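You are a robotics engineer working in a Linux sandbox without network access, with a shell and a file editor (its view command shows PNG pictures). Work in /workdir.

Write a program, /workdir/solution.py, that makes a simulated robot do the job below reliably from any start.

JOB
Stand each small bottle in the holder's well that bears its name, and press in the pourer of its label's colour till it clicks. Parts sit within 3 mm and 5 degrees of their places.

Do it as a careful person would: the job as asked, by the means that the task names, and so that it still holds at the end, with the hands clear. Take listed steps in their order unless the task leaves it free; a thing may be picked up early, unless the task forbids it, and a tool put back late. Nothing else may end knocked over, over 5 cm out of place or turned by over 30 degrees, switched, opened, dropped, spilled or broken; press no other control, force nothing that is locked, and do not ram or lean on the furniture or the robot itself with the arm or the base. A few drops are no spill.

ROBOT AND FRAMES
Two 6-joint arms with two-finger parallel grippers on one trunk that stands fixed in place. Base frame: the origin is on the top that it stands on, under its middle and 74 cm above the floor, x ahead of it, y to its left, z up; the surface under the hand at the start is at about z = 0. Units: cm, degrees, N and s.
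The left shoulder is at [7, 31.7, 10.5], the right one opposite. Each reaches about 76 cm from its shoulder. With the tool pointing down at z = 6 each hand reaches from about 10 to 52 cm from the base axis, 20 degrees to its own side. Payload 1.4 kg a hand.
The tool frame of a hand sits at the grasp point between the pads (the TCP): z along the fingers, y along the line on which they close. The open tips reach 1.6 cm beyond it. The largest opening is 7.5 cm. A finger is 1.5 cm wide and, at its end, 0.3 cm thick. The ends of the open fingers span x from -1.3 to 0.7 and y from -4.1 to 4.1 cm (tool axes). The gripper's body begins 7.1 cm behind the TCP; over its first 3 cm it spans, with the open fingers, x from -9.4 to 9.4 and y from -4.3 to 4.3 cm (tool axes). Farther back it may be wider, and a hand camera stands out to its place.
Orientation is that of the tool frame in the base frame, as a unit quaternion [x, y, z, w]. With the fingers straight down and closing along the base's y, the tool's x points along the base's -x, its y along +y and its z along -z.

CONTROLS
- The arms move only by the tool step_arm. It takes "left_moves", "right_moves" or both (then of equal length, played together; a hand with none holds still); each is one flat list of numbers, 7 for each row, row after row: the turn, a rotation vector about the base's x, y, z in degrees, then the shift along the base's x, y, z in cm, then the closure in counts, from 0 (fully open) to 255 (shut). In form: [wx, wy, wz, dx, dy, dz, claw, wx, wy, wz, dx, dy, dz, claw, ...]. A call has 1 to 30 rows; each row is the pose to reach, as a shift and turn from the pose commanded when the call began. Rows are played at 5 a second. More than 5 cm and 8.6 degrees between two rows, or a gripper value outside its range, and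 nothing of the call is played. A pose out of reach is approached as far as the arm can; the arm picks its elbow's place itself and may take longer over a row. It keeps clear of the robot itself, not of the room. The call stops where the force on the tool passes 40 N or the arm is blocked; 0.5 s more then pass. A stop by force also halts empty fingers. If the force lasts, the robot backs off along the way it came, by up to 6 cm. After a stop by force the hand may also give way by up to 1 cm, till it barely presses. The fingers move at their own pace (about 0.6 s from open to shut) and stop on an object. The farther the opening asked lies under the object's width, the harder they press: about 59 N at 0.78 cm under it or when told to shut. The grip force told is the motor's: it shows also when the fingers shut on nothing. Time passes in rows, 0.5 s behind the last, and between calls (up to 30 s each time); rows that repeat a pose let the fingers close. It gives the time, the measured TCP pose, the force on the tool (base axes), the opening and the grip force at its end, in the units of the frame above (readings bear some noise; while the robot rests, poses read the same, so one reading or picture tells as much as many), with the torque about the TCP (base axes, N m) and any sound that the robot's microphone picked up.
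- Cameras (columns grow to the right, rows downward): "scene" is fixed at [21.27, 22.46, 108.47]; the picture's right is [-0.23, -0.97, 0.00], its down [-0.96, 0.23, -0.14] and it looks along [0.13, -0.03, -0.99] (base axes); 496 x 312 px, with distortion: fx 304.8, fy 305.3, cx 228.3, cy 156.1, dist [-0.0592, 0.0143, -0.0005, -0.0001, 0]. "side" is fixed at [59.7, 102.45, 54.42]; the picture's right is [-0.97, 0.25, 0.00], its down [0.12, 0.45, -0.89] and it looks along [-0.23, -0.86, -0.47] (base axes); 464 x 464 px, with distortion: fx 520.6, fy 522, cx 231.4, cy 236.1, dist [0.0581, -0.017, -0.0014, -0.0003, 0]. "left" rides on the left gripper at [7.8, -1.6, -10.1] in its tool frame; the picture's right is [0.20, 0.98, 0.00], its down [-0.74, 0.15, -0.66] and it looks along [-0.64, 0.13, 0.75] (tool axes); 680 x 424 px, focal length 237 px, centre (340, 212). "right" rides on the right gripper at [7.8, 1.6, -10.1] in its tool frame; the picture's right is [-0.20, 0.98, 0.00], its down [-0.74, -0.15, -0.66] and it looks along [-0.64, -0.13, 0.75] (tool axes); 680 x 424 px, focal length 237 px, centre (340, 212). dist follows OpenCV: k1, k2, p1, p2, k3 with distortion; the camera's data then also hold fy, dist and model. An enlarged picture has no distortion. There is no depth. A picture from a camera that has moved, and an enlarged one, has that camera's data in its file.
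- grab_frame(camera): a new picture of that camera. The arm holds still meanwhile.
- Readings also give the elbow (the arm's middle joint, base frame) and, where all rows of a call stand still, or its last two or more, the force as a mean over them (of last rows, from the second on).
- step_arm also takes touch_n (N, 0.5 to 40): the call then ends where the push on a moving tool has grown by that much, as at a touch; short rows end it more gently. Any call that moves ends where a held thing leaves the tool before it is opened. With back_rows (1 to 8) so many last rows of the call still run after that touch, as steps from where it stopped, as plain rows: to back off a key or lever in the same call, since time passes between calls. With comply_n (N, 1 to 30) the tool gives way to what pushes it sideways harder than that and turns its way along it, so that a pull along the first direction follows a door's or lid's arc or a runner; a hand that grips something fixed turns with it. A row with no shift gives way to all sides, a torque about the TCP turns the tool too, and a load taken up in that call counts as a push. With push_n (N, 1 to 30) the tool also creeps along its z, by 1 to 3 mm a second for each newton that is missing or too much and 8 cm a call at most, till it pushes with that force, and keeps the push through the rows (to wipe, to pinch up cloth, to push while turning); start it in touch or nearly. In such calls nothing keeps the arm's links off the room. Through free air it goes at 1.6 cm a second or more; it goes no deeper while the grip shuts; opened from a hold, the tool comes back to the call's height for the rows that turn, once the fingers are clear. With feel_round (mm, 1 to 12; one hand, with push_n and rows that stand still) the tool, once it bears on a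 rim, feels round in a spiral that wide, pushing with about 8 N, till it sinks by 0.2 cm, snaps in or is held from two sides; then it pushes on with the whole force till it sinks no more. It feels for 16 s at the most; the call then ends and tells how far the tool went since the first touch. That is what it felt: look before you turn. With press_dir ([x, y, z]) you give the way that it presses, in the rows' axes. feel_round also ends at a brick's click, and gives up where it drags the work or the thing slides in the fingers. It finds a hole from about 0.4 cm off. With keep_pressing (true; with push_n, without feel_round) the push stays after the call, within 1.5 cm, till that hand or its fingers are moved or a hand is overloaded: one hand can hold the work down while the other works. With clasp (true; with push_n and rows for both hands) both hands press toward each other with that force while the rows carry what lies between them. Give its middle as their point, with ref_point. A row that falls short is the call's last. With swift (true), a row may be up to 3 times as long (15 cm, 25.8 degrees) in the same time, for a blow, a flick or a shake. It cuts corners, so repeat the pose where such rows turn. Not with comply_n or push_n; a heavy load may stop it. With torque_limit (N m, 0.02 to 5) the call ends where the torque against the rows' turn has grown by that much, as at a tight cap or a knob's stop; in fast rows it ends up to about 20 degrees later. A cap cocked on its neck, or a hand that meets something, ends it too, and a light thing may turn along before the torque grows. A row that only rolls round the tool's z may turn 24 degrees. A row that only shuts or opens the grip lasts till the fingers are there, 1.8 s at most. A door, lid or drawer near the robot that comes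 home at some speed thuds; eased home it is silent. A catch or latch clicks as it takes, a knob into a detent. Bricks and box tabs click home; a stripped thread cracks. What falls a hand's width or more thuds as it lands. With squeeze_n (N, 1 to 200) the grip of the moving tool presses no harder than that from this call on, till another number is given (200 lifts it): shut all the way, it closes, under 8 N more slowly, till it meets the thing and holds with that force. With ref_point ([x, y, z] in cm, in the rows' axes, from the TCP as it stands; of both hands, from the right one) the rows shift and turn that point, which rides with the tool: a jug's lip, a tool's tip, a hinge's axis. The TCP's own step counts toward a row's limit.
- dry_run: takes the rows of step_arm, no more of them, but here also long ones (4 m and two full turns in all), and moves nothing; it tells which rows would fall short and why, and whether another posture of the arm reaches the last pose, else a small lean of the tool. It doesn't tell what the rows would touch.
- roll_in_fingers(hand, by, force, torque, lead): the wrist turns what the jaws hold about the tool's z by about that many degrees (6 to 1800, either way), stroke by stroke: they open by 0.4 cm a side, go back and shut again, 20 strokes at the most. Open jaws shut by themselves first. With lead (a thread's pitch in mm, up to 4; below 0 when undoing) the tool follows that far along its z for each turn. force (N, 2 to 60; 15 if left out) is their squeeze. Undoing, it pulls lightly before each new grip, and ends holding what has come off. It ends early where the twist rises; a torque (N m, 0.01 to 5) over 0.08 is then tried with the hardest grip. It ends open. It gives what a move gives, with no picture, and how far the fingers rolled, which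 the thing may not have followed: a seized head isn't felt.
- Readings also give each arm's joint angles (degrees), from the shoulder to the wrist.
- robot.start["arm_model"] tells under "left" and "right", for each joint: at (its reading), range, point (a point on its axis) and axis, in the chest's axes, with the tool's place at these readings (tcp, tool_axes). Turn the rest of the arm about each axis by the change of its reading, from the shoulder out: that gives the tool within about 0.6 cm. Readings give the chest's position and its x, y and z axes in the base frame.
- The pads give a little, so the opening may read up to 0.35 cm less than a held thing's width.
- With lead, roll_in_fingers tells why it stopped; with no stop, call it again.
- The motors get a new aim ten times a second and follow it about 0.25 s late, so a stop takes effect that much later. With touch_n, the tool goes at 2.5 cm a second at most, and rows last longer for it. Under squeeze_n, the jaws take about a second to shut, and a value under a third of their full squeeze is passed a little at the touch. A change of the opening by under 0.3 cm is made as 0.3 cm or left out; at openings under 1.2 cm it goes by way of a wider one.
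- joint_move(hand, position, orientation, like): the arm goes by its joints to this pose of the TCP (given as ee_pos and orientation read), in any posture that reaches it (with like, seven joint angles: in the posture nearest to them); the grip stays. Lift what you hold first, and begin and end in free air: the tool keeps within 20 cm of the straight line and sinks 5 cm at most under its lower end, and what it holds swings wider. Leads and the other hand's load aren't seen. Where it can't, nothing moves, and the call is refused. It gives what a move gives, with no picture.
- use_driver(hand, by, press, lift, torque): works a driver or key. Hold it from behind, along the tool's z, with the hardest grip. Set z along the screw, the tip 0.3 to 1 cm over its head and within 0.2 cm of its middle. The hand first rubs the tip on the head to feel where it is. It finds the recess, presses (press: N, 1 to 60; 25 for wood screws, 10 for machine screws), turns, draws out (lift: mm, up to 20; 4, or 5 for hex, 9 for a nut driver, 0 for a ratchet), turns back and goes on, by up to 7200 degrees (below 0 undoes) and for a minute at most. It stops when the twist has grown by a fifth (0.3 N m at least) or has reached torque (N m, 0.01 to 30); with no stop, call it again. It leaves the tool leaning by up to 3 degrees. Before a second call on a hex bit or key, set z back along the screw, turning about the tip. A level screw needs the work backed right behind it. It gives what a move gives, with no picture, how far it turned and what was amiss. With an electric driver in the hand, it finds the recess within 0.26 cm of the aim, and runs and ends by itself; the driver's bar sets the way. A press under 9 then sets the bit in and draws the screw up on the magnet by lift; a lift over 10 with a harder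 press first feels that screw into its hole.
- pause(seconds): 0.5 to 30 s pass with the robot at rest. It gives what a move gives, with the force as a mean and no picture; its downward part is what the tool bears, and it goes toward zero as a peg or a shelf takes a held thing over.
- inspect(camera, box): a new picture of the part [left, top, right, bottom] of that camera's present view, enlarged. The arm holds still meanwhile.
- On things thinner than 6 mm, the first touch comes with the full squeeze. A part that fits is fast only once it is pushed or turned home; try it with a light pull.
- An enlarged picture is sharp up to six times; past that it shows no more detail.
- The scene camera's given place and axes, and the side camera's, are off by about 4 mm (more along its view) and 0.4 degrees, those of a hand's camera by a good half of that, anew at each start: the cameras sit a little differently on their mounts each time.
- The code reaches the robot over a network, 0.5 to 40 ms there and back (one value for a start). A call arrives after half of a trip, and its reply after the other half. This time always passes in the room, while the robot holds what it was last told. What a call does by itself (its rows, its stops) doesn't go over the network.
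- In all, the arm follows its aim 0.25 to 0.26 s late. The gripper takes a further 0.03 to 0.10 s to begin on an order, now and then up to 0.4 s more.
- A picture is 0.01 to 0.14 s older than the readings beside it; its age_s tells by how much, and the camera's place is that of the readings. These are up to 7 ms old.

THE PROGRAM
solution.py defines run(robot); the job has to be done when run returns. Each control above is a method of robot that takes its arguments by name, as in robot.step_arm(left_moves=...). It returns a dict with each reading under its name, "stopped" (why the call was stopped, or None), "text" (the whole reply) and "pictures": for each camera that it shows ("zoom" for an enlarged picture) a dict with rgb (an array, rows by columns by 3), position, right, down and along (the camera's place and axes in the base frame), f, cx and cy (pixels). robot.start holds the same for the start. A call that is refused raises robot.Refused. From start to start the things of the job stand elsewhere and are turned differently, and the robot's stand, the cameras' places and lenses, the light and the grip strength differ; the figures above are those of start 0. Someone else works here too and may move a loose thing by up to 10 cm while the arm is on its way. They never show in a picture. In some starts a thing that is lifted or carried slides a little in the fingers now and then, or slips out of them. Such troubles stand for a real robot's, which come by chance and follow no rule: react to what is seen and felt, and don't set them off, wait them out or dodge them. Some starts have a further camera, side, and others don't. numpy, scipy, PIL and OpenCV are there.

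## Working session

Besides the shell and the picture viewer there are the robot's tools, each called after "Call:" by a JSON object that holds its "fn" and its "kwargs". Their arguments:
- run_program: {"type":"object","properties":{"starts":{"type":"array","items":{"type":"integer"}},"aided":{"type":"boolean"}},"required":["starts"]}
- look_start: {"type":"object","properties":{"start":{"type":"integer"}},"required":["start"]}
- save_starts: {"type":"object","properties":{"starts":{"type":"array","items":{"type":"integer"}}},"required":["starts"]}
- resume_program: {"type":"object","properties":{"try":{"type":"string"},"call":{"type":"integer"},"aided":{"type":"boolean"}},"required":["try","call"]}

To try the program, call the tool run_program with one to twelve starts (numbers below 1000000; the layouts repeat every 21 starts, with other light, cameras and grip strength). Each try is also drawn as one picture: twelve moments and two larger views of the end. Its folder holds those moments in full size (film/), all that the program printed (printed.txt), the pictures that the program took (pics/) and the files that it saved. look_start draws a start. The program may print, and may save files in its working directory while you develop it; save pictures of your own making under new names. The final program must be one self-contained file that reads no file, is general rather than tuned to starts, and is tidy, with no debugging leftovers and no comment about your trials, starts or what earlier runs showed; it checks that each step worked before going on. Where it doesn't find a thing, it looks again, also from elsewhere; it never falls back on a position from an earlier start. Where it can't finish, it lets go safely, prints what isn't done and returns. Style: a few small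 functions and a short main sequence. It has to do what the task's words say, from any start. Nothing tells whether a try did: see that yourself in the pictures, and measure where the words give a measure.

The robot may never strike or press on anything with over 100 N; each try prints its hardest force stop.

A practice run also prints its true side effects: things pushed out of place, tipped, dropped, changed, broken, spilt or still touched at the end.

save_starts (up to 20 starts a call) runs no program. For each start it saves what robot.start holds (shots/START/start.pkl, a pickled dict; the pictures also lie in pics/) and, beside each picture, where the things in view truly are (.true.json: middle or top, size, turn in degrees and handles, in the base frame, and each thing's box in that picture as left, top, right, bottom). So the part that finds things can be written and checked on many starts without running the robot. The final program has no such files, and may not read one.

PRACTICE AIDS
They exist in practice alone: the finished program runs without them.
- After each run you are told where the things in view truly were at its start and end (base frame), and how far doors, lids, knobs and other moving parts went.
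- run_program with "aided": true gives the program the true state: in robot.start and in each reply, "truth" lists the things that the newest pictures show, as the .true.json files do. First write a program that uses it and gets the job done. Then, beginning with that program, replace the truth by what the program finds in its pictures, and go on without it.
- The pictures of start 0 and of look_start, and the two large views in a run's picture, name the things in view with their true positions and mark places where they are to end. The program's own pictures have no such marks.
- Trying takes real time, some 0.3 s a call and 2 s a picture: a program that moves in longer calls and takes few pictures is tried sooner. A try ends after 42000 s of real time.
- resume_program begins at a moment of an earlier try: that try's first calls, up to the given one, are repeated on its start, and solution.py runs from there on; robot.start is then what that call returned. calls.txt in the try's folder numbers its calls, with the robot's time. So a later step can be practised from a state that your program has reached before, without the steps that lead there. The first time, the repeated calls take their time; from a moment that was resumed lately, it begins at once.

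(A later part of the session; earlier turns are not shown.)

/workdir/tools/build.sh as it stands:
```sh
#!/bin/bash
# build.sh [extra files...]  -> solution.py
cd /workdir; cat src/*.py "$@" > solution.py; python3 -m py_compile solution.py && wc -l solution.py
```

Call:
{"fn": "run_program", "kwargs": {"starts": [202,203,204,205,206,207,208,210]}}

```text
start 202: the program ran to its end; ended at 918 s after 651 calls; force stops 0; side effects: none; picture: runs/060_start202/film.png
truly, at the start (base frame, cm): spiced rum bottle middle [15.4, 10.7, 5.9], turned -142.0 degrees; peach syrup bottle middle [33.9, -1.6, 5.9], turned -90.0 degrees; basil syrup bottle middle [57.7, -32.3, 5.9], turned 91.0 degrees; cacao syrup bottle middle [16.7, -36.7, 5.9], turned 74.0 degrees; blue pourer middle [42.5, -13.0, 1.5], turned -101.0 degrees; orange pourer middle [14.5, -9.6, 1.5], turned 44.0 degrees; green pourer middle [34.6, -38.8, 1.5], turned -170.0 degrees; red pourer middle [25.0, 8.9, 1.5], turned -47.0 degrees; pourer block middle [20.5, -21.9, 1.4], turned -45.0 degrees; leaflet middle [54.3, 3.9, 13.3], turned -47.0 degrees
truly, at the end (base frame, cm): spiced rum bottle middle [20.4, -4.1, 6.9], turned -148.0 degrees; peach syrup bottle middle [26.3, -10.0, 6.9], turned -142.0 degrees; basil syrup bottle middle [32.3, -16.1, 6.9], turned 77.0 degrees; cacao syrup bottle middle [38.4, -22.0, 6.9], turned 132.0 degrees; blue pourer middle [20.4, -4.1, 14.8], turned 34.0 degrees; orange pourer middle [26.4, -10.0, 14.8], turned 24.0 degrees; green pourer middle [32.3, -16.0, 14.8], turned 101.0 degrees; red pourer middle [38.4, -22.0, 14.8], turned -11.0 degrees; pourer block middle [20.5, -21.9, 1.4], turned -45.0 degrees
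Setback: the arm was stopped: stopped in row 10 (right hand): the held thing left the tool; the commanded pose is now the measured one.

start 203: the program ran to its end; ended at 883 s after 585 calls; force stops 0; side effects: none; picture: runs/060_start203/film.png
truly, at the start (base frame, cm): spiced rum bottle middle [17.6, 4.6, 5.9], turned 28.0 degrees; peach syrup bottle middle [20.6, -8.7, 5.9], turned 40.0 degrees; basil syrup bottle middle [24.4, -38.6, 5.9], turned 151.0 degrees; cacao syrup bottle middle [60.3, -46.9, 5.9], turned -70.0 degrees; blue pourer middle [39.0, -1.7, 1.5], turned 41.0 degrees; orange pourer middle [36.6, -24.9, 1.5], turned -146.0 degrees; green pourer middle [60.7, -30.1, 1.5], turned 141.0 degrees; red pourer middle [48.2, -12.6, 1.5], turned 62.0 degrees; pourer block middle [31.1, -25.5, 1.4], turned -45.0 degrees; leaflet middle [53.4, 6.8, 13.3], turned -51.0 degrees
truly, at the end (base frame, cm): spiced rum bottle middle [30.9, -7.6, 6.9], turned -6.0 degrees; peach syrup bottle middle [36.8, -13.6, 6.9], turned -3.0 degrees; basil syrup bottle middle [42.9, -19.6, 6.9], turned -170.0 degrees; cacao syrup bottle middle [49.0, -25.7, 6.9], turned -4.0 degrees; blue pourer middle [30.9, -7.5, 14.8], turned 128.0 degrees; orange pourer middle [36.9, -13.5, 14.8], turned 61.0 degrees; green pourer middle [43.0, -19.5, 14.8], turned 63.0 degrees; red pourer middle [49.0, -25.7, 14.8], turned 9.0 degrees; pourer block middle [31.1, -25.5, 1.4], turned -45.0 degrees

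start 204: the program ran to its end; ended at 823 s after 649 calls; force stops 0; side effects: none; picture: runs/060_start204/film.png
truly, at the start (base frame, cm): spiced rum bottle middle [31.5, 5.8, 5.9], turned 54.0 degrees; peach syrup bottle middle [17.0, -13.3, 5.9], turned 1.0 degrees; basil syrup bottle middle [42.4, -36.7, 5.9], turned 92.0 degrees; cacao syrup bottle middle [52.5, -46.7, 5.9], turned -160.0 degrees; blue pourer middle [51.0, -14.9, 1.5], turned -99.0 degrees; orange pourer middle [14.5, 1.7, 1.5], turned -179.0 degrees; green pourer middle [15.5, -21.9, 1.5], turned 44.0 degrees; red pourer middle [38.1, -1.1, 1.5], turned -162.0 degrees; pourer block middle [31.1, -25.5, 1.4], turned -45.0 degrees; leaflet middle [57.2, 3.2, 13.3], turned -43.0 degrees
truly, at the end (base frame, cm): spiced rum bottle middle [31.0, -7.7, 6.9], turned 54.0 degrees; peach syrup bottle middle [37.0, -13.6, 6.9], turned -52.0 degrees; basil syrup bottle middle [42.9, -19.6, 6.9], turned 91.0 degrees; cacao syrup bottle middle [48.9, -25.6, 6.9], turned -147.0 degrees; blue pourer middle [31.0, -7.6, 14.8], turned 33.0 degrees; orange pourer middle [36.9, -13.6, 14.8], turned 165.0 degrees; green pourer middle [42.9, -19.5, 14.8], turned 115.0 degrees; red pourer middle [48.9, -25.6, 14.8], turned 41.0 degrees; pourer block middle [31.1, -25.5, 1.4], turned -45.0 degrees

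start 205: the program ran to its end; ended at 945 s after 897 calls; force stops 0; side effects: none; picture: runs/060_start205/film.png
truly, at the start (base frame, cm): spiced rum bottle middle [32.5, 4.7, 5.9], turned 33.0 degrees; peach syrup bottle middle [9.7, -10.0, 5.9], turned -39.0 degrees; basil syrup bottle middle [51.6, -12.0, 5.9], turned 25.0 degrees; cacao syrup bottle middle [48.2, -35.7, 5.9], turned -74.0 degrees; blue pourer middle [45.5, -5.6, 1.5], turned -20.0 degrees; orange pourer middle [18.9, 10.0, 1.5], turned 113.0 degrees; green pourer middle [32.4, -27.0, 4.8], turned -147.0 degrees; red pourer middle [38.6, -15.1, 3.0], turned 47.0 degrees; pourer block middle [30.1, -25.8, 1.4], turned -27.0 degrees; leaflet middle [53.7, 11.1, 13.3], turned -42.0 degrees
truly, at the end (base frame, cm): spiced rum bottle middle [27.4, -4.1, 6.9], turned 33.0 degrees; peach syrup bottle middle [33.5, -10.1, 6.9], turned -113.0 degrees; basil syrup bottle middle [39.4, -16.1, 6.9], turned -8.0 degrees; cacao syrup bottle middle [45.3, -22.1, 6.9], turned -75.0 degrees; blue pourer middle [27.4, -4.1, 14.8], turned 130.0 degrees; orange pourer middle [33.5, -10.0, 14.8], turned 82.0 degrees; green pourer middle [39.4, -16.2, 14.8], turned -120.0 degrees; red pourer middle [45.4, -22.1, 14.8], turned 32.0 degrees; pourer block middle [30.2, -25.9, 1.4], turned -27.0 degrees
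Setback: the arm was stopped: stopped in row 8 (right hand): the held thing left the tool; the commanded pose is now the measured one.

start 206: the program ran to its end; ended at 917 s after 622 calls; force stops 0; side effects: none; picture: runs/060_start206/film.png
truly, at the start (base frame, cm): spiced rum bottle middle [20.0, -1.3, 5.9], turned 82.0 degrees; peach syrup bottle middle [18.3, -35.2, 5.9], turned 109.0 degrees; basil syrup bottle middle [49.2, -16.6, 5.9], turned 60.0 degrees; cacao syrup bottle middle [57.2, -40.7, 5.9], turned 60.0 degrees; blue pourer middle [38.6, -47.7, 1.5], turned -151.0 degrees; orange pourer middle [39.6, -22.5, 5.0], turned -79.0 degrees; green pourer middle [34.7, -6.8, 1.5], turned 153.0 degrees; red pourer middle [33.1, -17.2, 5.0], turned 163.0 degrees; leaflet middle [63.2, -2.8, 13.3], turned -49.0 degrees; pourer block middle [27.6, -29.0, 1.4], turned -45.0 degrees
truly, at the end (base frame, cm): spiced rum bottle middle [27.4, -11.2, 6.9], turned 61.0 degrees; peach syrup bottle middle [33.5, -17.2, 6.9], turned 158.0 degrees; basil syrup bottle middle [39.4, -23.1, 6.9], turned 4.0 degrees; cacao syrup bottle middle [45.3, -29.2, 6.9], turned 58.0 degrees; blue pourer middle [27.5, -11.1, 14.8], turned 63.0 degrees; orange pourer middle [33.5, -17.2, 14.8], turned 15.0 degrees; green pourer middle [39.4, -23.1, 14.8], turned 29.0 degrees; red pourer middle [45.4, -29.2, 14.8], turned -26.0 degrees; pourer block middle [27.6, -29.0, 1.4], turned -45.0 degrees

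start 207: the program ran to its end; ended at 978 s after 667 calls; force stops 0; side effects: none; picture: runs/060_start207/film.png
truly, at the start (base frame, cm): spiced rum bottle middle [72.9, 29.0, 5.9], turned -26.0 degrees; peach syrup bottle middle [45.9, 37.1, 5.9], turned -69.0 degrees; basil syrup bottle middle [24.4, -4.6, 5.9], turned -151.0 degrees; cacao syrup bottle middle [16.0, 2.0, 5.9], turned -17.0 degrees; blue pourer middle [48.1, 8.3, 1.5], turned -170.0 degrees; orange pourer middle [28.5, 37.0, 1.5], turned 160.0 degrees; green pourer middle [28.1, 15.6, 1.5], turned 109.0 degrees; red pourer middle [38.4, 0.7, 1.5], turned -177.0 degrees; pourer block middle [31.1, 25.5, 1.4], turned -135.0 degrees; leaflet middle [60.2, -2.4, 13.3], turned -134.0 degrees
truly, at the end (base frame, cm): spiced rum bottle middle [48.9, 25.6, 6.9], turned -18.0 degrees; peach syrup bottle middle [43.0, 19.6, 6.9], turned -44.0 degrees; basil syrup bottle middle [37.0, 13.6, 6.9], turned -56.0 degrees; cacao syrup bottle middle [31.0, 7.6, 6.9], turned 65.0 degrees; blue pourer middle [49.0, 25.6, 14.8], turned -31.0 degrees; orange pourer middle [43.0, 19.6, 14.8], turned 101.0 degrees; green pourer middle [37.1, 13.6, 14.8], turned -28.0 degrees; red pourer middle [31.0, 7.5, 14.8], turned -82.0 degrees; pourer block middle [31.1, 25.5, 1.4], turned -135.0 degrees

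start 208: the program ran to its end; ended at 1001 s after 749 calls; force stops 0; side effects: none; picture: runs/060_start208/film.png
truly, at the start (base frame, cm): spiced rum bottle middle [28.0, 12.0, 5.9], turned 135.0 degrees; peach syrup bottle middle [35.3, 3.8, 5.9], turned 42.0 degrees; basil syrup bottle middle [40.1, -4.6, 5.9], turned -82.0 degrees; cacao syrup bottle middle [70.0, -15.4, 5.9], turned 144.0 degrees; blue pourer middle [52.2, -54.4, 1.5], turned 24.0 degrees; orange pourer middle [39.4, -49.8, 1.5], turned -112.0 degrees; green pourer middle [21.7, 3.7, 1.5], turned 112.0 degrees; red pourer middle [16.8, -17.5, 1.5], turned -68.0 degrees; pourer block middle [31.1, -25.5, 1.4], turned -45.0 degrees; leaflet middle [53.4, 11.6, 13.3], turned -37.0 degrees
truly, at the end (base frame, cm): spiced rum bottle middle [31.0, -7.6, 6.9], turned 111.0 degrees; peach syrup bottle middle [36.9, -13.7, 6.9], turned 8.0 degrees; basil syrup bottle middle [42.9, -19.6, 6.9], turned -134.0 degrees; cacao syrup bottle middle [49.0, -25.7, 6.9], turned -169.0 degrees; blue pourer middle [30.9, -7.6, 14.8], turned 130.0 degrees; orange pourer middle [36.9, -13.6, 14.8], turned 68.0 degrees; green pourer middle [42.9, -19.6, 14.8], turned 9.0 degrees; red pourer middle [49.1, -25.7, 14.8], turned -7.0 degrees; pourer block middle [31.1, -25.5, 1.4], turned -45.0 degrees

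start 210: the program ran to its end; ended at 976 s after 661 calls; force stops 0; side effects: none; picture: runs/060_start210/film.png
truly, at the start (base frame, cm): spiced rum bottle middle [64.8, 38.5, 5.9], turned -44.0 degrees; peach syrup bottle middle [23.2, 47.2, 5.9], turned 101.0 degrees; basil syrup bottle middle [15.1, -2.6, 5.9], turned 103.0 degrees; cacao syrup bottle middle [36.1, 12.8, 5.9], turned -69.0 degrees; blue pourer middle [47.0, 20.4, 1.5], turned 143.0 degrees; orange pourer middle [57.6, 44.7, 1.5], turned 96.0 degrees; green pourer middle [53.9, 42.4, 1.4], turned -153.0 degrees; red pourer middle [44.9, 26.0, 1.5], turned -15.0 degrees; pourer block middle [24.0, 32.5, 1.4], turned -135.0 degrees; leaflet middle [56.0, 5.7, 13.3], turned -138.0 degrees
truly, at the end (base frame, cm): spiced rum bottle middle [41.9, 32.7, 6.9], turned -54.0 degrees; peach syrup bottle middle [35.8, 26.7, 6.9], turned 71.0 degrees; basil syrup bottle middle [29.8, 20.6, 6.9], turned -161.0 degrees; cacao syrup bottle middle [23.9, 14.7, 6.9], turned -33.0 degrees; blue pourer middle [41.9, 32.8, 14.8], turned 43.0 degrees; orange pourer middle [35.9, 26.7, 14.8], turned 31.0 degrees; green pourer middle [29.9, 20.6, 14.8], turned -8.0 degrees; red pourer middle [24.0, 14.6, 14.8], turned -28.0 degrees; pourer block middle [24.0, 32.5, 1.4], turned -135.0 degrees; leaflet middle [56.0, 5.7, 13.3], turned -138.0 degrees
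```

```bash
cd /workdir; awk '{print $2, $4}' v/mem.log | sort -n | tail -1; awk '{print $4}' v/mem.log | sort -n | tail -1; grep -c . runs/060_*/log.txt; grep -h '^!!\|== end' runs/060_*/log.txt | cut -c1-150
```

```text
1918 258:python3.13
333:python3.13
runs/060_start202/log.txt:714
runs/060_start203/log.txt:680
runs/060_start204/log.txt:636
runs/060_start205/log.txt:690
runs/060_start206/log.txt:722
runs/060_start207/log.txt:736
runs/060_start208/log.txt:763
runs/060_start210/log.txt:756
!! take the arm was stopped: stopped in row 10 (right hand): the held thing left the tool; the commanded pose is now the measured one
!! insert the arm was stopped: stopped in row 10 (right hand): the held thing left the tool; the commanded pose is now the measured one
== end 1092s 651 calls
== end 1034s 585 calls
== end 1031s 649 calls
!! take the arm was stopped: stopped in row 8 (right hand): the held thing left the tool; the commanded pose is now the measured one
!! set_aside the arm was stopped: stopped in row 8 (right hand): the held thing left the tool; the commanded pose is now the measured one
== end 1170s 897 calls
== end 1109s 622 calls
== end 1128s 667 calls
== end 1188s 749 calls
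== end 1149s 661 calls
```

View /workdir/runs/060_start205/film.png

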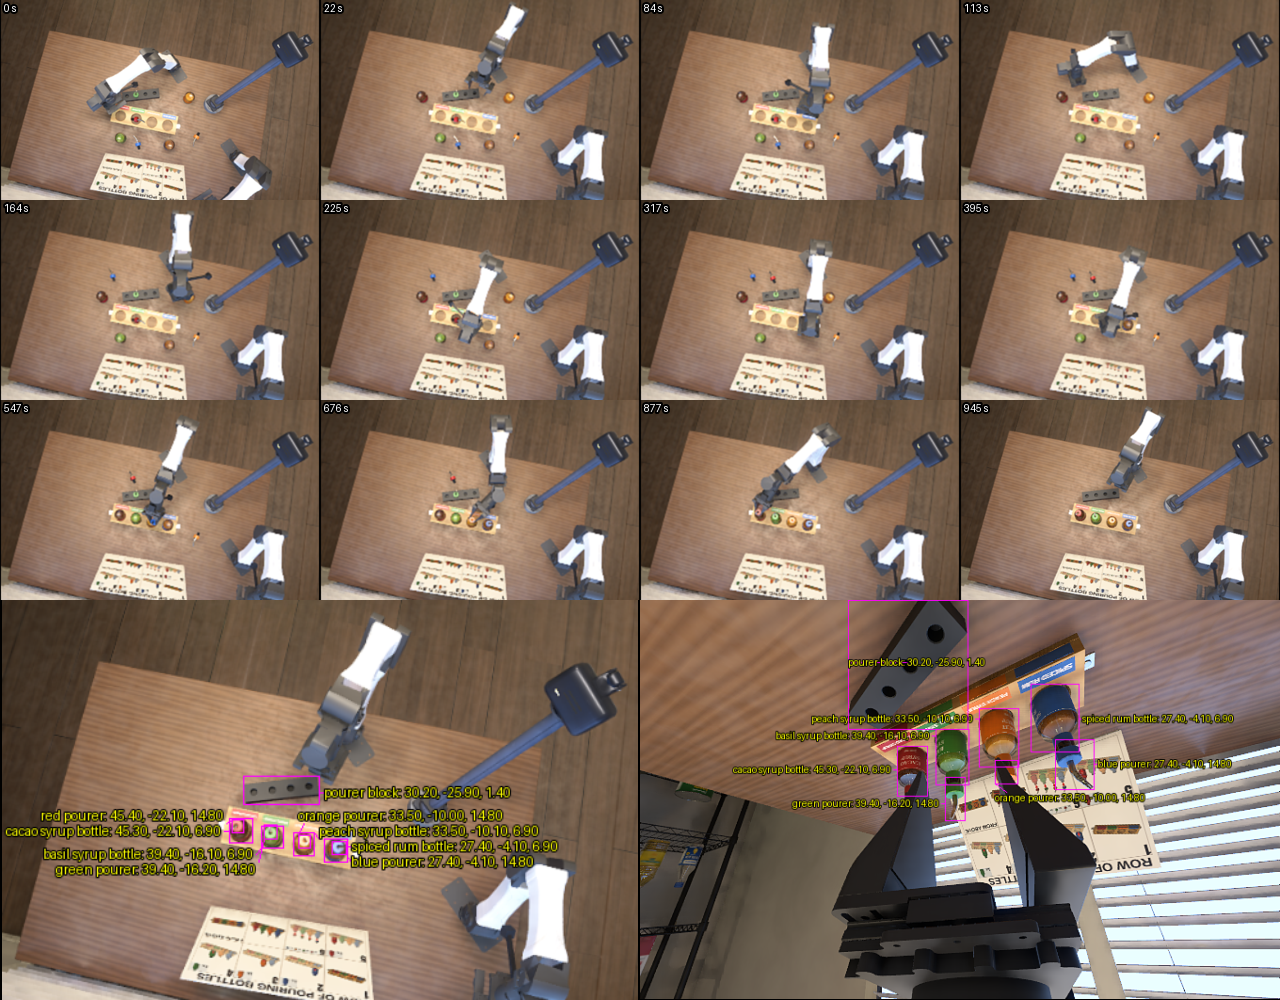

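```bash
cd /workdir; tools/build.sh; rm -rf src_061; cp -r src src_061; cp solution.py v/final_061.py; grep -n "open(\|pickle\|import os\|truth" solution.py; python3 -m pyflakes solution.py 2>&1 | head
```

```text
1568 solution.py
python3.13: No module named pyflakes
```

Call:
{"fn": "run_program", "kwargs": {"starts": [211,212,213,215,216,218,219,220]}}

```text
start 211: the program ran to its end; ended at 864 s after 624 calls; force stops 0; side effects: none; picture: runs/061_start211/film.png
truly, at the start (base frame, cm): spiced rum bottle middle [26.5, 12.8, 5.9], turned 95.0 degrees; peach syrup bottle middle [12.1, 6.2, 5.9], turned -68.0 degrees; basil syrup bottle middle [51.5, -9.6, 5.9], turned 152.0 degrees; cacao syrup bottle middle [43.7, -48.4, 5.9], turned 134.0 degrees; blue pourer middle [42.3, -20.3, 5.0], turned 15.0 degrees; orange pourer middle [33.9, 0.8, 1.5], turned 157.0 degrees; green pourer middle [54.5, -47.6, 1.5], turned -156.0 degrees; red pourer middle [34.0, -45.0, 1.5], turned 95.0 degrees; pourer block middle [31.1, -25.5, 1.4], turned -45.0 degrees; leaflet middle [64.2, 0.0, 13.3], turned -43.0 degrees
truly, at the end (base frame, cm): spiced rum bottle middle [31.0, -7.6, 6.9], turned 73.0 degrees; peach syrup bottle middle [36.9, -13.6, 6.9], turned -162.0 degrees; basil syrup bottle middle [42.9, -19.6, 6.9], turned 139.0 degrees; cacao syrup bottle middle [48.9, -25.6, 6.9], turned 155.0 degrees; blue pourer middle [31.0, -7.5, 14.8], turned 75.0 degrees; orange pourer middle [36.9, -13.5, 14.8], turned 93.0 degrees; green pourer middle [42.9, -19.6, 14.8], turned -3.0 degrees; red pourer middle [49.0, -25.6, 14.8], turned -5.0 degrees; pourer block middle [31.1, -25.5, 1.4], turned -45.0 degrees

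start 212: the program ran to its end; ended at 761 s after 718 calls; force stops 0; side effects: none; picture: runs/061_start212/film.png
truly, at the start (base frame, cm): spiced rum bottle middle [66.3, 28.5, 5.9], turned 54.0 degrees; peach syrup bottle middle [63.2, 41.3, 5.9], turned -58.0 degrees; basil syrup bottle middle [42.4, 5.1, 5.9], turned 121.0 degrees; cacao syrup bottle middle [26.9, 36.2, 5.9], turned 122.0 degrees; blue pourer middle [20.2, 21.8, 1.5], turned 86.0 degrees; orange pourer middle [38.4, 41.3, 1.5], turned -124.0 degrees; green pourer middle [23.7, 12.4, 1.5], turned 103.0 degrees; red pourer middle [29.7, -4.7, 1.5], turned -144.0 degrees; pourer block middle [31.1, 25.5, 1.4], turned -135.0 degrees; leaflet middle [63.2, 0.0, 13.3], turned -138.0 degrees
truly, at the end (base frame, cm): spiced rum bottle middle [49.0, 25.6, 6.9], turned 54.0 degrees; peach syrup bottle middle [43.0, 19.6, 6.9], turned -57.0 degrees; basil syrup bottle middle [37.0, 13.6, 6.9], turned 173.0 degrees; cacao syrup bottle middle [30.9, 7.5, 6.9], turned 106.0 degrees; blue pourer middle [49.0, 25.7, 14.8], turned 95.0 degrees; orange pourer middle [43.0, 19.6, 14.8], turned 70.0 degrees; green pourer middle [37.0, 13.5, 14.8], turned -34.0 degrees; red pourer middle [31.0, 7.5, 14.8], turned -37.0 degrees; pourer block middle [31.1, 25.5, 1.4], turned -135.0 degrees

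start 213: the program ran to its end; ended at 1007 s after 721 calls; force stops 0; side effects: none; picture: runs/061_start213/film.png
truly, at the start (base frame, cm): spiced rum bottle middle [8.9, 11.7, 5.9], turned -47.0 degrees; peach syrup bottle middle [28.6, 13.6, 5.9], turned 59.0 degrees; basil syrup bottle middle [33.1, -31.5, 5.9], turned 52.0 degrees; cacao syrup bottle middle [41.0, -0.1, 5.9], turned -60.0 degrees; blue pourer middle [44.8, -12.8, 1.5], turned 3.0 degrees; orange pourer middle [14.6, -6.2, 1.5], turned 110.0 degrees; green pourer middle [47.3, -27.5, 1.5], turned -37.0 degrees; red pourer middle [16.0, -25.0, 1.5], turned 122.0 degrees; pourer block middle [21.7, -15.4, 1.4], turned -46.0 degrees; leaflet middle [56.7, 9.9, 13.3], turned -53.0 degrees
truly, at the end (base frame, cm): spiced rum bottle middle [23.9, -0.6, 6.9], turned -107.0 degrees; peach syrup bottle middle [29.8, -6.6, 6.9], turned -3.0 degrees; basil syrup bottle middle [35.9, -12.6, 6.9], turned 40.0 degrees; cacao syrup bottle middle [41.9, -18.6, 6.9], turned -63.0 degrees; blue pourer middle [23.9, -0.5, 14.8], turned 124.0 degrees; orange pourer middle [29.8, -6.6, 14.8], turned 89.0 degrees; green pourer middle [35.9, -12.6, 14.8], turned 39.0 degrees; red pourer middle [41.9, -18.5, 14.8], turned 20.0 degrees; pourer block middle [21.7, -15.4, 1.4], turned -46.0 degrees

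start 215: the program ran to its end; ended at 803 s after 566 calls; force stops 0; side effects: none; picture: runs/061_start215/film.png
truly, at the start (base frame, cm): spiced rum bottle middle [18.5, 5.9, 5.9], turned 84.0 degrees; peach syrup bottle middle [28.9, 9.9, 5.9], turned -102.0 degrees; basil syrup bottle middle [60.7, -45.5, 5.9], turned 44.0 degrees; cacao syrup bottle middle [52.5, -38.8, 5.9], turned -154.0 degrees; blue pourer middle [44.7, -9.8, 1.5], turned 174.0 degrees; orange pourer middle [54.1, -14.6, 1.5], turned -162.0 degrees; green pourer middle [32.7, -33.8, 1.5], turned -149.0 degrees; red pourer middle [37.7, 0.4, 1.5], turned -140.0 degrees; pourer block middle [31.1, -25.5, 1.4], turned -45.0 degrees; leaflet middle [64.4, -2.0, 13.3], turned -45.0 degrees
truly, at the end (base frame, cm): spiced rum bottle middle [31.0, -7.6, 6.9], turned 54.0 degrees; peach syrup bottle middle [36.9, -13.6, 6.9], turned -174.0 degrees; basil syrup bottle middle [42.9, -19.7, 6.9], turned 96.0 degrees; cacao syrup bottle middle [48.9, -25.6, 6.9], turned -154.0 degrees; blue pourer middle [31.0, -7.6, 14.8], turned 105.0 degrees; orange pourer middle [36.9, -13.5, 14.8], turned 127.0 degrees; green pourer middle [42.9, -19.6, 14.8], turned 56.0 degrees; red pourer middle [48.9, -25.6, 14.8], turned -9.0 degrees; pourer block middle [31.1, -25.5, 1.4], turned -45.0 degrees

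start 216: the program ran to its end; ended at 818 s after 658 calls; force stops 0; side effects: none; picture: runs/061_start216/film.png
truly, at the start (base frame, cm): spiced rum bottle middle [38.4, -3.9, 5.9], turned -27.0 degrees; peach syrup bottle middle [21.1, -31.4, 5.9], turned 154.0 degrees; basil syrup bottle middle [61.9, -34.4, 5.9], turned -52.0 degrees; cacao syrup bottle middle [56.6, -46.0, 5.9], turned -107.0 degrees; blue pourer middle [28.7, -44.0, 1.5], turned 28.0 degrees; orange pourer middle [43.3, -11.8, 1.5], turned 25.0 degrees; green pourer middle [14.7, -16.5, 1.5], turned 14.0 degrees; red pourer middle [29.5, -7.6, 3.1], turned -38.0 degrees; pourer block middle [31.1, -25.5, 1.4], turned -45.0 degrees; leaflet middle [55.4, 9.1, 13.3], turned -51.0 degrees
truly, at the end (base frame, cm): spiced rum bottle middle [30.9, -7.7, 6.9], turned -25.0 degrees; peach syrup bottle middle [37.0, -13.6, 6.9], turned 177.0 degrees; basil syrup bottle middle [43.0, -19.7, 6.9], turned 1.0 degrees; cacao syrup bottle middle [49.0, -25.6, 6.9], turned -108.0 degrees; blue pourer middle [30.9, -7.6, 14.8], turned 137.0 degrees; orange pourer middle [37.1, -13.7, 14.8], turned -15.0 degrees; green pourer middle [42.9, -19.7, 14.8], turned 132.0 degrees; red pourer middle [48.9, -25.6, 14.8], turned -165.0 degrees; pourer block middle [31.1, -25.5, 1.4], turned -45.0 degrees

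start 218: the program ran to its end; ended at 868 s after 714 calls; force stops 0; side effects: none; picture: runs/061_start218/film.png
truly, at the start (base frame, cm): spiced rum bottle middle [28.6, 9.2, 5.9], turned -154.0 degrees; peach syrup bottle middle [14.0, -7.0, 5.9], turned 62.0 degrees; basil syrup bottle middle [50.7, -20.7, 5.9], turned -147.0 degrees; cacao syrup bottle middle [59.1, -33.0, 5.9], turned -139.0 degrees; blue pourer middle [13.2, -21.7, 1.5], turned -129.0 degrees; orange pourer middle [42.6, -17.0, 1.5], turned -161.0 degrees; green pourer middle [16.2, -40.1, 1.5], turned -139.0 degrees; red pourer middle [31.6, -6.7, 1.5], turned 10.0 degrees; pourer block middle [27.6, -29.0, 1.4], turned -45.0 degrees; leaflet middle [61.8, -4.0, 13.3], turned -56.0 degrees
truly, at the end (base frame, cm): spiced rum bottle middle [27.5, -11.2, 6.9], turned -164.0 degrees; peach syrup bottle middle [33.4, -17.0, 6.9], turned -22.0 degrees; basil syrup bottle middle [39.4, -23.2, 6.9], turned -166.0 degrees; cacao syrup bottle middle [45.5, -29.2, 6.9], turned -162.0 degrees; blue pourer middle [27.5, -11.2, 14.8], turned 31.0 degrees; orange pourer middle [33.4, -17.0, 14.8], turned 54.0 degrees; green pourer middle [39.4, -23.2, 14.8], turned -8.0 degrees; red pourer middle [45.6, -29.2, 14.8], turned 11.0 degrees; pourer block middle [27.6, -29.0, 1.4], turned -45.0 degrees

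start 219: the program ran to its end; ended at 752 s after 557 calls; force stops 0; side effects: none; picture: runs/061_start219/film.png
truly, at the start (base frame, cm): spiced rum bottle middle [10.3, -11.0, 5.9], turned -21.0 degrees; peach syrup bottle middle [10.7, 4.5, 5.9], turned 133.0 degrees; basil syrup bottle middle [29.3, -51.9, 5.9], turned -134.0 degrees; cacao syrup bottle middle [49.4, -20.6, 5.9], turned 121.0 degrees; blue pourer middle [48.8, -39.3, 1.5], turned -24.0 degrees; orange pourer middle [25.1, 2.7, 1.5], turned -127.0 degrees; green pourer middle [36.8, -7.4, 1.5], turned 35.0 degrees; red pourer middle [17.9, -36.9, 1.5], turned 163.0 degrees; pourer block middle [24.0, -25.5, 1.4], turned -45.0 degrees; leaflet middle [58.2, -8.3, 13.3], turned -45.0 degrees
truly, at the end (base frame, cm): spiced rum bottle middle [23.8, -7.7, 6.9], turned -20.0 degrees; peach syrup bottle middle [29.8, -13.6, 6.9], turned 61.0 degrees; basil syrup bottle middle [35.8, -19.6, 6.9], turned -110.0 degrees; cacao syrup bottle middle [41.8, -25.6, 6.9], turned 82.0 degrees; blue pourer middle [23.8, -7.7, 14.8], turned 121.0 degrees; orange pourer middle [29.8, -13.6, 14.8], turned 140.0 degrees; green pourer middle [35.9, -19.6, 14.8], turned 36.0 degrees; red pourer middle [41.8, -25.6, 14.8], turned 110.0 degrees; pourer block middle [24.0, -25.5, 1.4], turned -45.0 degrees; leaflet middle [58.2, -8.3, 13.3], turned -45.0 degrees

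start 220: the program ran to its end; ended at 922 s after 680 calls; force stops 0; side effects: none; picture: runs/061_start220/film.png
truly, at the start (base frame, cm): spiced rum bottle middle [20.4, 13.8, 5.9], turned -57.0 degrees; peach syrup bottle middle [15.6, -20.8, 5.9], turned -127.0 degrees; basil syrup bottle middle [63.1, -20.7, 5.9], turned -149.0 degrees; cacao syrup bottle middle [54.0, -17.4, 5.9], turned -35.0 degrees; blue pourer middle [39.2, -16.1, 5.0], turned 89.0 degrees; orange pourer middle [32.7, 0.5, 1.5], turned -163.0 degrees; green pourer middle [25.8, -13.3, 1.5], turned 38.0 degrees; red pourer middle [43.7, -37.9, 1.5], turned 125.0 degrees; pourer block middle [27.6, -21.9, 1.4], turned -45.0 degrees; leaflet middle [58.5, 7.6, 13.3], turned -47.0 degrees
truly, at the end (base frame, cm): spiced rum bottle middle [27.4, -4.1, 6.9], turned -78.0 degrees; peach syrup bottle middle [33.3, -10.1, 6.9], turned -138.0 degrees; basil syrup bottle middle [39.4, -16.0, 6.9], turned -106.0 degrees; cacao syrup bottle middle [45.4, -22.1, 6.9], turned -88.0 degrees; blue pourer middle [27.5, -4.1, 14.8], turned 17.0 degrees; orange pourer middle [33.4, -10.1, 14.8], turned 63.0 degrees; green pourer middle [39.4, -15.9, 14.8], turned 57.0 degrees; red pourer middle [45.4, -22.0, 14.8], turned 110.0 degrees; pourer block middle [27.6, -21.9, 1.4], turned -45.0 degrees
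```

Call:
{"fn": "run_program", "kwargs": {"starts": [221,222,223,224,225,226,227,228]}}

```text
start 221: the program ran to its end; ended at 835 s after 675 calls; force stops 0; side effects: none; picture: runs/062_start221/film.png
truly, at the start (base frame, cm): spiced rum bottle middle [18.4, 13.6, 5.9], turned -168.0 degrees; peach syrup bottle middle [35.6, 1.8, 5.9], turned 30.0 degrees; basil syrup bottle middle [57.2, -17.8, 5.9], turned -129.0 degrees; cacao syrup bottle middle [59.5, -48.4, 5.9], turned -54.0 degrees; blue pourer middle [46.5, -8.1, 1.5], turned 92.0 degrees; orange pourer middle [36.5, -41.1, 1.5], turned -155.0 degrees; green pourer middle [25.2, -32.0, 1.5], turned 160.0 degrees; red pourer middle [19.2, -8.6, 1.5], turned 5.0 degrees; pourer block middle [31.1, -25.5, 1.4], turned -45.0 degrees; leaflet middle [63.2, 1.3, 13.3], turned -39.0 degrees
truly, at the end (base frame, cm): spiced rum bottle middle [31.0, -7.6, 6.9], turned 162.0 degrees; peach syrup bottle middle [36.9, -13.6, 6.9], turned -21.0 degrees; basil syrup bottle middle [43.0, -19.6, 6.9], turned -160.0 degrees; cacao syrup bottle middle [49.0, -25.7, 6.9], turned 18.0 degrees; blue pourer middle [31.0, -7.6, 14.8], turned 102.0 degrees; orange pourer middle [36.9, -13.6, 14.8], turned 86.0 degrees; green pourer middle [43.0, -19.6, 14.8], turned 114.0 degrees; red pourer middle [49.0, -25.7, 14.8], turned 15.0 degrees; pourer block middle [31.1, -25.5, 1.4], turned -45.0 degrees

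start 222: the program ran to its end; ended at 835 s after 610 calls; force stops 0; side effects: none; picture: runs/062_start222/film.png
truly, at the start (base frame, cm): spiced rum bottle middle [11.8, 3.4, 5.9], turned 132.0 degrees; peach syrup bottle middle [27.0, 14.9, 5.9], turned 109.0 degrees; basil syrup bottle middle [33.6, 5.8, 5.9], turned 129.0 degrees; cacao syrup bottle middle [33.0, -31.6, 5.9], turned -174.0 degrees; blue pourer middle [35.6, -12.0, 5.0], turned 163.0 degrees; orange pourer middle [48.2, -16.2, 1.5], turned 31.0 degrees; green pourer middle [49.7, -30.3, 1.5], turned 130.0 degrees; red pourer middle [11.1, -7.5, 1.5], turned 128.0 degrees; pourer block middle [24.0, -18.4, 1.4], turned -45.0 degrees; leaflet middle [57.5, 6.5, 13.3], turned -54.0 degrees
truly, at the end (base frame, cm): spiced rum bottle middle [23.9, -0.5, 6.9], turned 112.0 degrees; peach syrup bottle middle [29.9, -6.5, 6.9], turned 24.0 degrees; basil syrup bottle middle [36.0, -12.6, 6.9], turned 116.0 degrees; cacao syrup bottle middle [41.9, -18.6, 6.9], turned 172.0 degrees; blue pourer middle [23.9, -0.5, 14.8], turned 80.0 degrees; orange pourer middle [29.9, -6.4, 14.8], turned 76.0 degrees; green pourer middle [35.9, -12.5, 14.8], turned 169.0 degrees; red pourer middle [41.8, -18.6, 14.8], turned 143.0 degrees; pourer block middle [24.0, -18.4, 1.4], turned -45.0 degrees

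start 223: the program ran to its end; ended at 876 s after 646 calls; force stops 0; side effects: none; picture: runs/062_start223/film.png
truly, at the start (base frame, cm): spiced rum bottle middle [15.4, 10.7, 5.9], turned -142.0 degrees; peach syrup bottle middle [33.9, -1.6, 5.9], turned -90.0 degrees; basil syrup bottle middle [57.7, -32.3, 5.9], turned 91.0 degrees; cacao syrup bottle middle [16.7, -36.7, 5.9], turned 74.0 degrees; blue pourer middle [42.5, -13.0, 1.5], turned -101.0 degrees; orange pourer middle [14.5, -9.6, 1.5], turned 44.0 degrees; green pourer middle [34.6, -38.8, 1.5], turned -170.0 degrees; red pourer middle [25.0, 8.9, 1.5], turned -47.0 degrees; pourer block middle [20.5, -21.9, 1.4], turned -45.0 degrees; leaflet middle [54.3, 3.9, 13.3], turned -47.0 degrees
truly, at the end (base frame, cm): spiced rum bottle middle [20.3, -4.0, 6.9], turned -160.0 degrees; peach syrup bottle middle [26.3, -10.0, 6.9], turned -147.0 degrees; basil syrup bottle middle [32.3, -16.0, 6.9], turned 75.0 degrees; cacao syrup bottle middle [38.4, -22.1, 6.9], turned 132.0 degrees; blue pourer middle [20.4, -4.0, 14.8], turned 4.0 degrees; orange pourer middle [26.3, -10.0, 14.8], turned 24.0 degrees; green pourer middle [32.3, -16.0, 14.8], turned 88.0 degrees; red pourer middle [38.4, -22.1, 14.8], turned 50.0 degrees; pourer block middle [20.5, -21.9, 1.4], turned -45.0 degrees

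start 224: the program ran to its end; ended at 969 s after 637 calls; force stops 0; side effects: none; picture: runs/062_start224/film.png
truly, at the start (base frame, cm): spiced rum bottle middle [17.6, 4.6, 5.9], turned 28.0 degrees; peach syrup bottle middle [20.6, -8.7, 5.9], turned 40.0 degrees; basil syrup bottle middle [24.4, -38.6, 5.9], turned 151.0 degrees; cacao syrup bottle middle [60.3, -46.9, 5.9], turned -70.0 degrees; blue pourer middle [39.0, -1.7, 1.5], turned 41.0 degrees; orange pourer middle [36.6, -24.9, 1.5], turned -146.0 degrees; green pourer middle [60.7, -30.1, 1.5], turned 141.0 degrees; red pourer middle [48.2, -12.6, 1.5], turned 62.0 degrees; pourer block middle [31.1, -25.5, 1.4], turned -45.0 degrees; leaflet middle [53.5, 6.8, 13.3], turned -52.0 degrees
truly, at the end (base frame, cm): spiced rum bottle middle [30.9, -7.7, 6.9], turned -5.0 degrees; peach syrup bottle middle [37.0, -13.6, 6.9], turned -3.0 degrees; basil syrup bottle middle [43.0, -19.6, 6.9], turned -170.0 degrees; cacao syrup bottle middle [49.0, -25.6, 6.9], turned -82.0 degrees; blue pourer middle [30.9, -7.7, 14.8], turned 122.0 degrees; orange pourer middle [37.0, -13.5, 14.8], turned 66.0 degrees; green pourer middle [43.0, -19.6, 14.8], turned 45.0 degrees; red pourer middle [49.0, -25.6, 14.8], turned 65.0 degrees; pourer block middle [31.1, -25.5, 1.4], turned -45.0 degrees

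start 225: the program ran to its end; ended at 863 s after 688 calls; force stops 0; side effects: none; picture: runs/062_start225/film.png
truly, at the start (base frame, cm): spiced rum bottle middle [31.5, 5.8, 5.9], turned 54.0 degrees; peach syrup bottle middle [17.0, -13.3, 5.9], turned 1.0 degrees; basil syrup bottle middle [42.4, -36.7, 5.9], turned 92.0 degrees; cacao syrup bottle middle [52.5, -46.7, 5.9], turned -160.0 degrees; blue pourer middle [51.0, -14.9, 1.5], turned -99.0 degrees; orange pourer middle [14.5, 1.7, 1.5], turned -179.0 degrees; green pourer middle [15.5, -21.9, 1.5], turned 44.0 degrees; red pourer middle [38.1, -1.1, 1.5], turned -162.0 degrees; pourer block middle [31.1, -25.5, 1.4], turned -45.0 degrees; leaflet middle [57.2, 3.2, 13.3], turned -43.0 degrees
truly, at the end (base frame, cm): spiced rum bottle middle [31.0, -7.6, 6.9], turned 53.0 degrees; peach syrup bottle middle [37.0, -13.5, 6.9], turned -27.0 degrees; basil syrup bottle middle [42.9, -19.7, 6.9], turned 96.0 degrees; cacao syrup bottle middle [49.0, -25.7, 6.9], turned -147.0 degrees; blue pourer middle [31.1, -7.6, 14.8], turned 27.0 degrees; orange pourer middle [36.9, -13.5, 14.8], turned 150.0 degrees; green pourer middle [42.9, -19.6, 14.8], turned 120.0 degrees; red pourer middle [49.1, -25.7, 14.8], turned 19.0 degrees; pourer block middle [31.1, -25.5, 1.4], turned -45.0 degrees

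start 226: the program ran to its end; ended at 856 s after 777 calls; force stops 0; side effects: none; picture: runs/062_start226/film.png
truly, at the start (base frame, cm): spiced rum bottle middle [32.5, 4.7, 5.9], turned 33.0 degrees; peach syrup bottle middle [9.7, -10.0, 5.9], turned -39.0 degrees; basil syrup bottle middle [51.6, -12.0, 5.9], turned 25.0 degrees; cacao syrup bottle middle [48.2, -35.7, 5.9], turned -74.0 degrees; blue pourer middle [45.5, -5.6, 1.5], turned -20.0 degrees; orange pourer middle [18.9, 10.0, 1.5], turned 113.0 degrees; green pourer middle [32.4, -27.0, 4.8], turned -147.0 degrees; red pourer middle [38.6, -15.1, 3.0], turned 47.0 degrees; pourer block middle [30.1, -25.8, 1.4], turned -27.0 degrees; leaflet middle [53.7, 11.1, 13.3], turned -42.0 degrees
truly, at the end (base frame, cm): spiced rum bottle middle [27.4, -4.2, 6.9], turned 31.0 degrees; peach syrup bottle middle [33.4, -10.0, 6.9], turned -116.0 degrees; basil syrup bottle middle [39.3, -16.1, 6.9], turned 2.0 degrees; cacao syrup bottle middle [45.4, -22.1, 6.9], turned -73.0 degrees; blue pourer middle [27.4, -4.1, 14.8], turned 34.0 degrees; orange pourer middle [33.4, -9.9, 14.8], turned 78.0 degrees; green pourer middle [39.3, -16.2, 14.8], turned -128.0 degrees; red pourer middle [45.4, -22.1, 14.8], turned 36.0 degrees; pourer block middle [30.1, -25.8, 1.4], turned -27.0 degrees

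start 227: the program ran to its end; ended at 938 s after 667 calls; force stops 0; side effects: none; picture: runs/062_start227/film.png
truly, at the start (base frame, cm): spiced rum bottle middle [20.0, -1.3, 5.9], turned 82.0 degrees; peach syrup bottle middle [18.3, -35.2, 5.9], turned 109.0 degrees; basil syrup bottle middle [49.2, -16.6, 5.9], turned 60.0 degrees; cacao syrup bottle middle [57.2, -40.7, 5.9], turned 60.0 degrees; blue pourer middle [38.6, -47.7, 1.5], turned -151.0 degrees; orange pourer middle [39.6, -22.5, 5.0], turned -79.0 degrees; green pourer middle [34.7, -6.8, 1.5], turned 153.0 degrees; red pourer middle [33.1, -17.2, 5.0], turned 163.0 degrees; leaflet middle [63.2, -2.8, 13.3], turned -49.0 degrees; pourer block middle [27.6, -29.0, 1.4], turned -45.0 degrees
truly, at the end (base frame, cm): spiced rum bottle middle [27.4, -11.2, 6.9], turned 65.0 degrees; peach syrup bottle middle [33.4, -17.2, 6.9], turned 154.0 degrees; basil syrup bottle middle [39.4, -23.2, 6.9], turned 22.0 degrees; cacao syrup bottle middle [45.4, -29.1, 6.9], turned 58.0 degrees; blue pourer middle [27.4, -11.2, 14.8], turned 11.0 degrees; orange pourer middle [33.4, -17.2, 14.8], turned 37.0 degrees; green pourer middle [39.5, -23.2, 14.8], turned 5.0 degrees; red pourer middle [45.4, -29.1, 14.8], turned 171.0 degrees; pourer block middle [27.6, -29.0, 1.4], turned -45.0 degrees

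start 228: the program ran to its end; ended at 822 s after 606 calls; force stops 0; side effects: none; picture: runs/062_start228/film.png
truly, at the start (base frame, cm): spiced rum bottle middle [72.9, 29.0, 5.9], turned -26.0 degrees; peach syrup bottle middle [45.9, 37.1, 5.9], turned -69.0 degrees; basil syrup bottle middle [24.4, -4.6, 5.9], turned -151.0 degrees; cacao syrup bottle middle [16.0, 2.0, 5.9], turned -17.0 degrees; blue pourer middle [48.1, 8.3, 1.5], turned -170.0 degrees; orange pourer middle [28.5, 37.0, 1.5], turned 160.0 degrees; green pourer middle [28.1, 15.6, 1.5], turned 109.0 degrees; red pourer middle [38.4, 0.7, 1.5], turned -177.0 degrees; pourer block middle [31.1, 25.5, 1.4], turned -135.0 degrees; leaflet middle [60.2, -2.4, 13.3], turned -134.0 degrees
truly, at the end (base frame, cm): spiced rum bottle middle [48.9, 25.6, 6.9], turned -18.0 degrees; peach syrup bottle middle [43.0, 19.6, 6.9], turned -44.0 degrees; basil syrup bottle middle [36.9, 13.6, 6.9], turned -58.0 degrees; cacao syrup bottle middle [31.0, 7.6, 6.9], turned 51.0 degrees; blue pourer middle [48.9, 25.6, 14.8], turned -18.0 degrees; orange pourer middle [43.0, 19.6, 14.8], turned 4.0 degrees; green pourer middle [37.0, 13.5, 14.8], turned -15.0 degrees; red pourer middle [31.0, 7.6, 14.8], turned -24.0 degrees; pourer block middle [31.1, 25.5, 1.4], turned -135.0 degrees
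```

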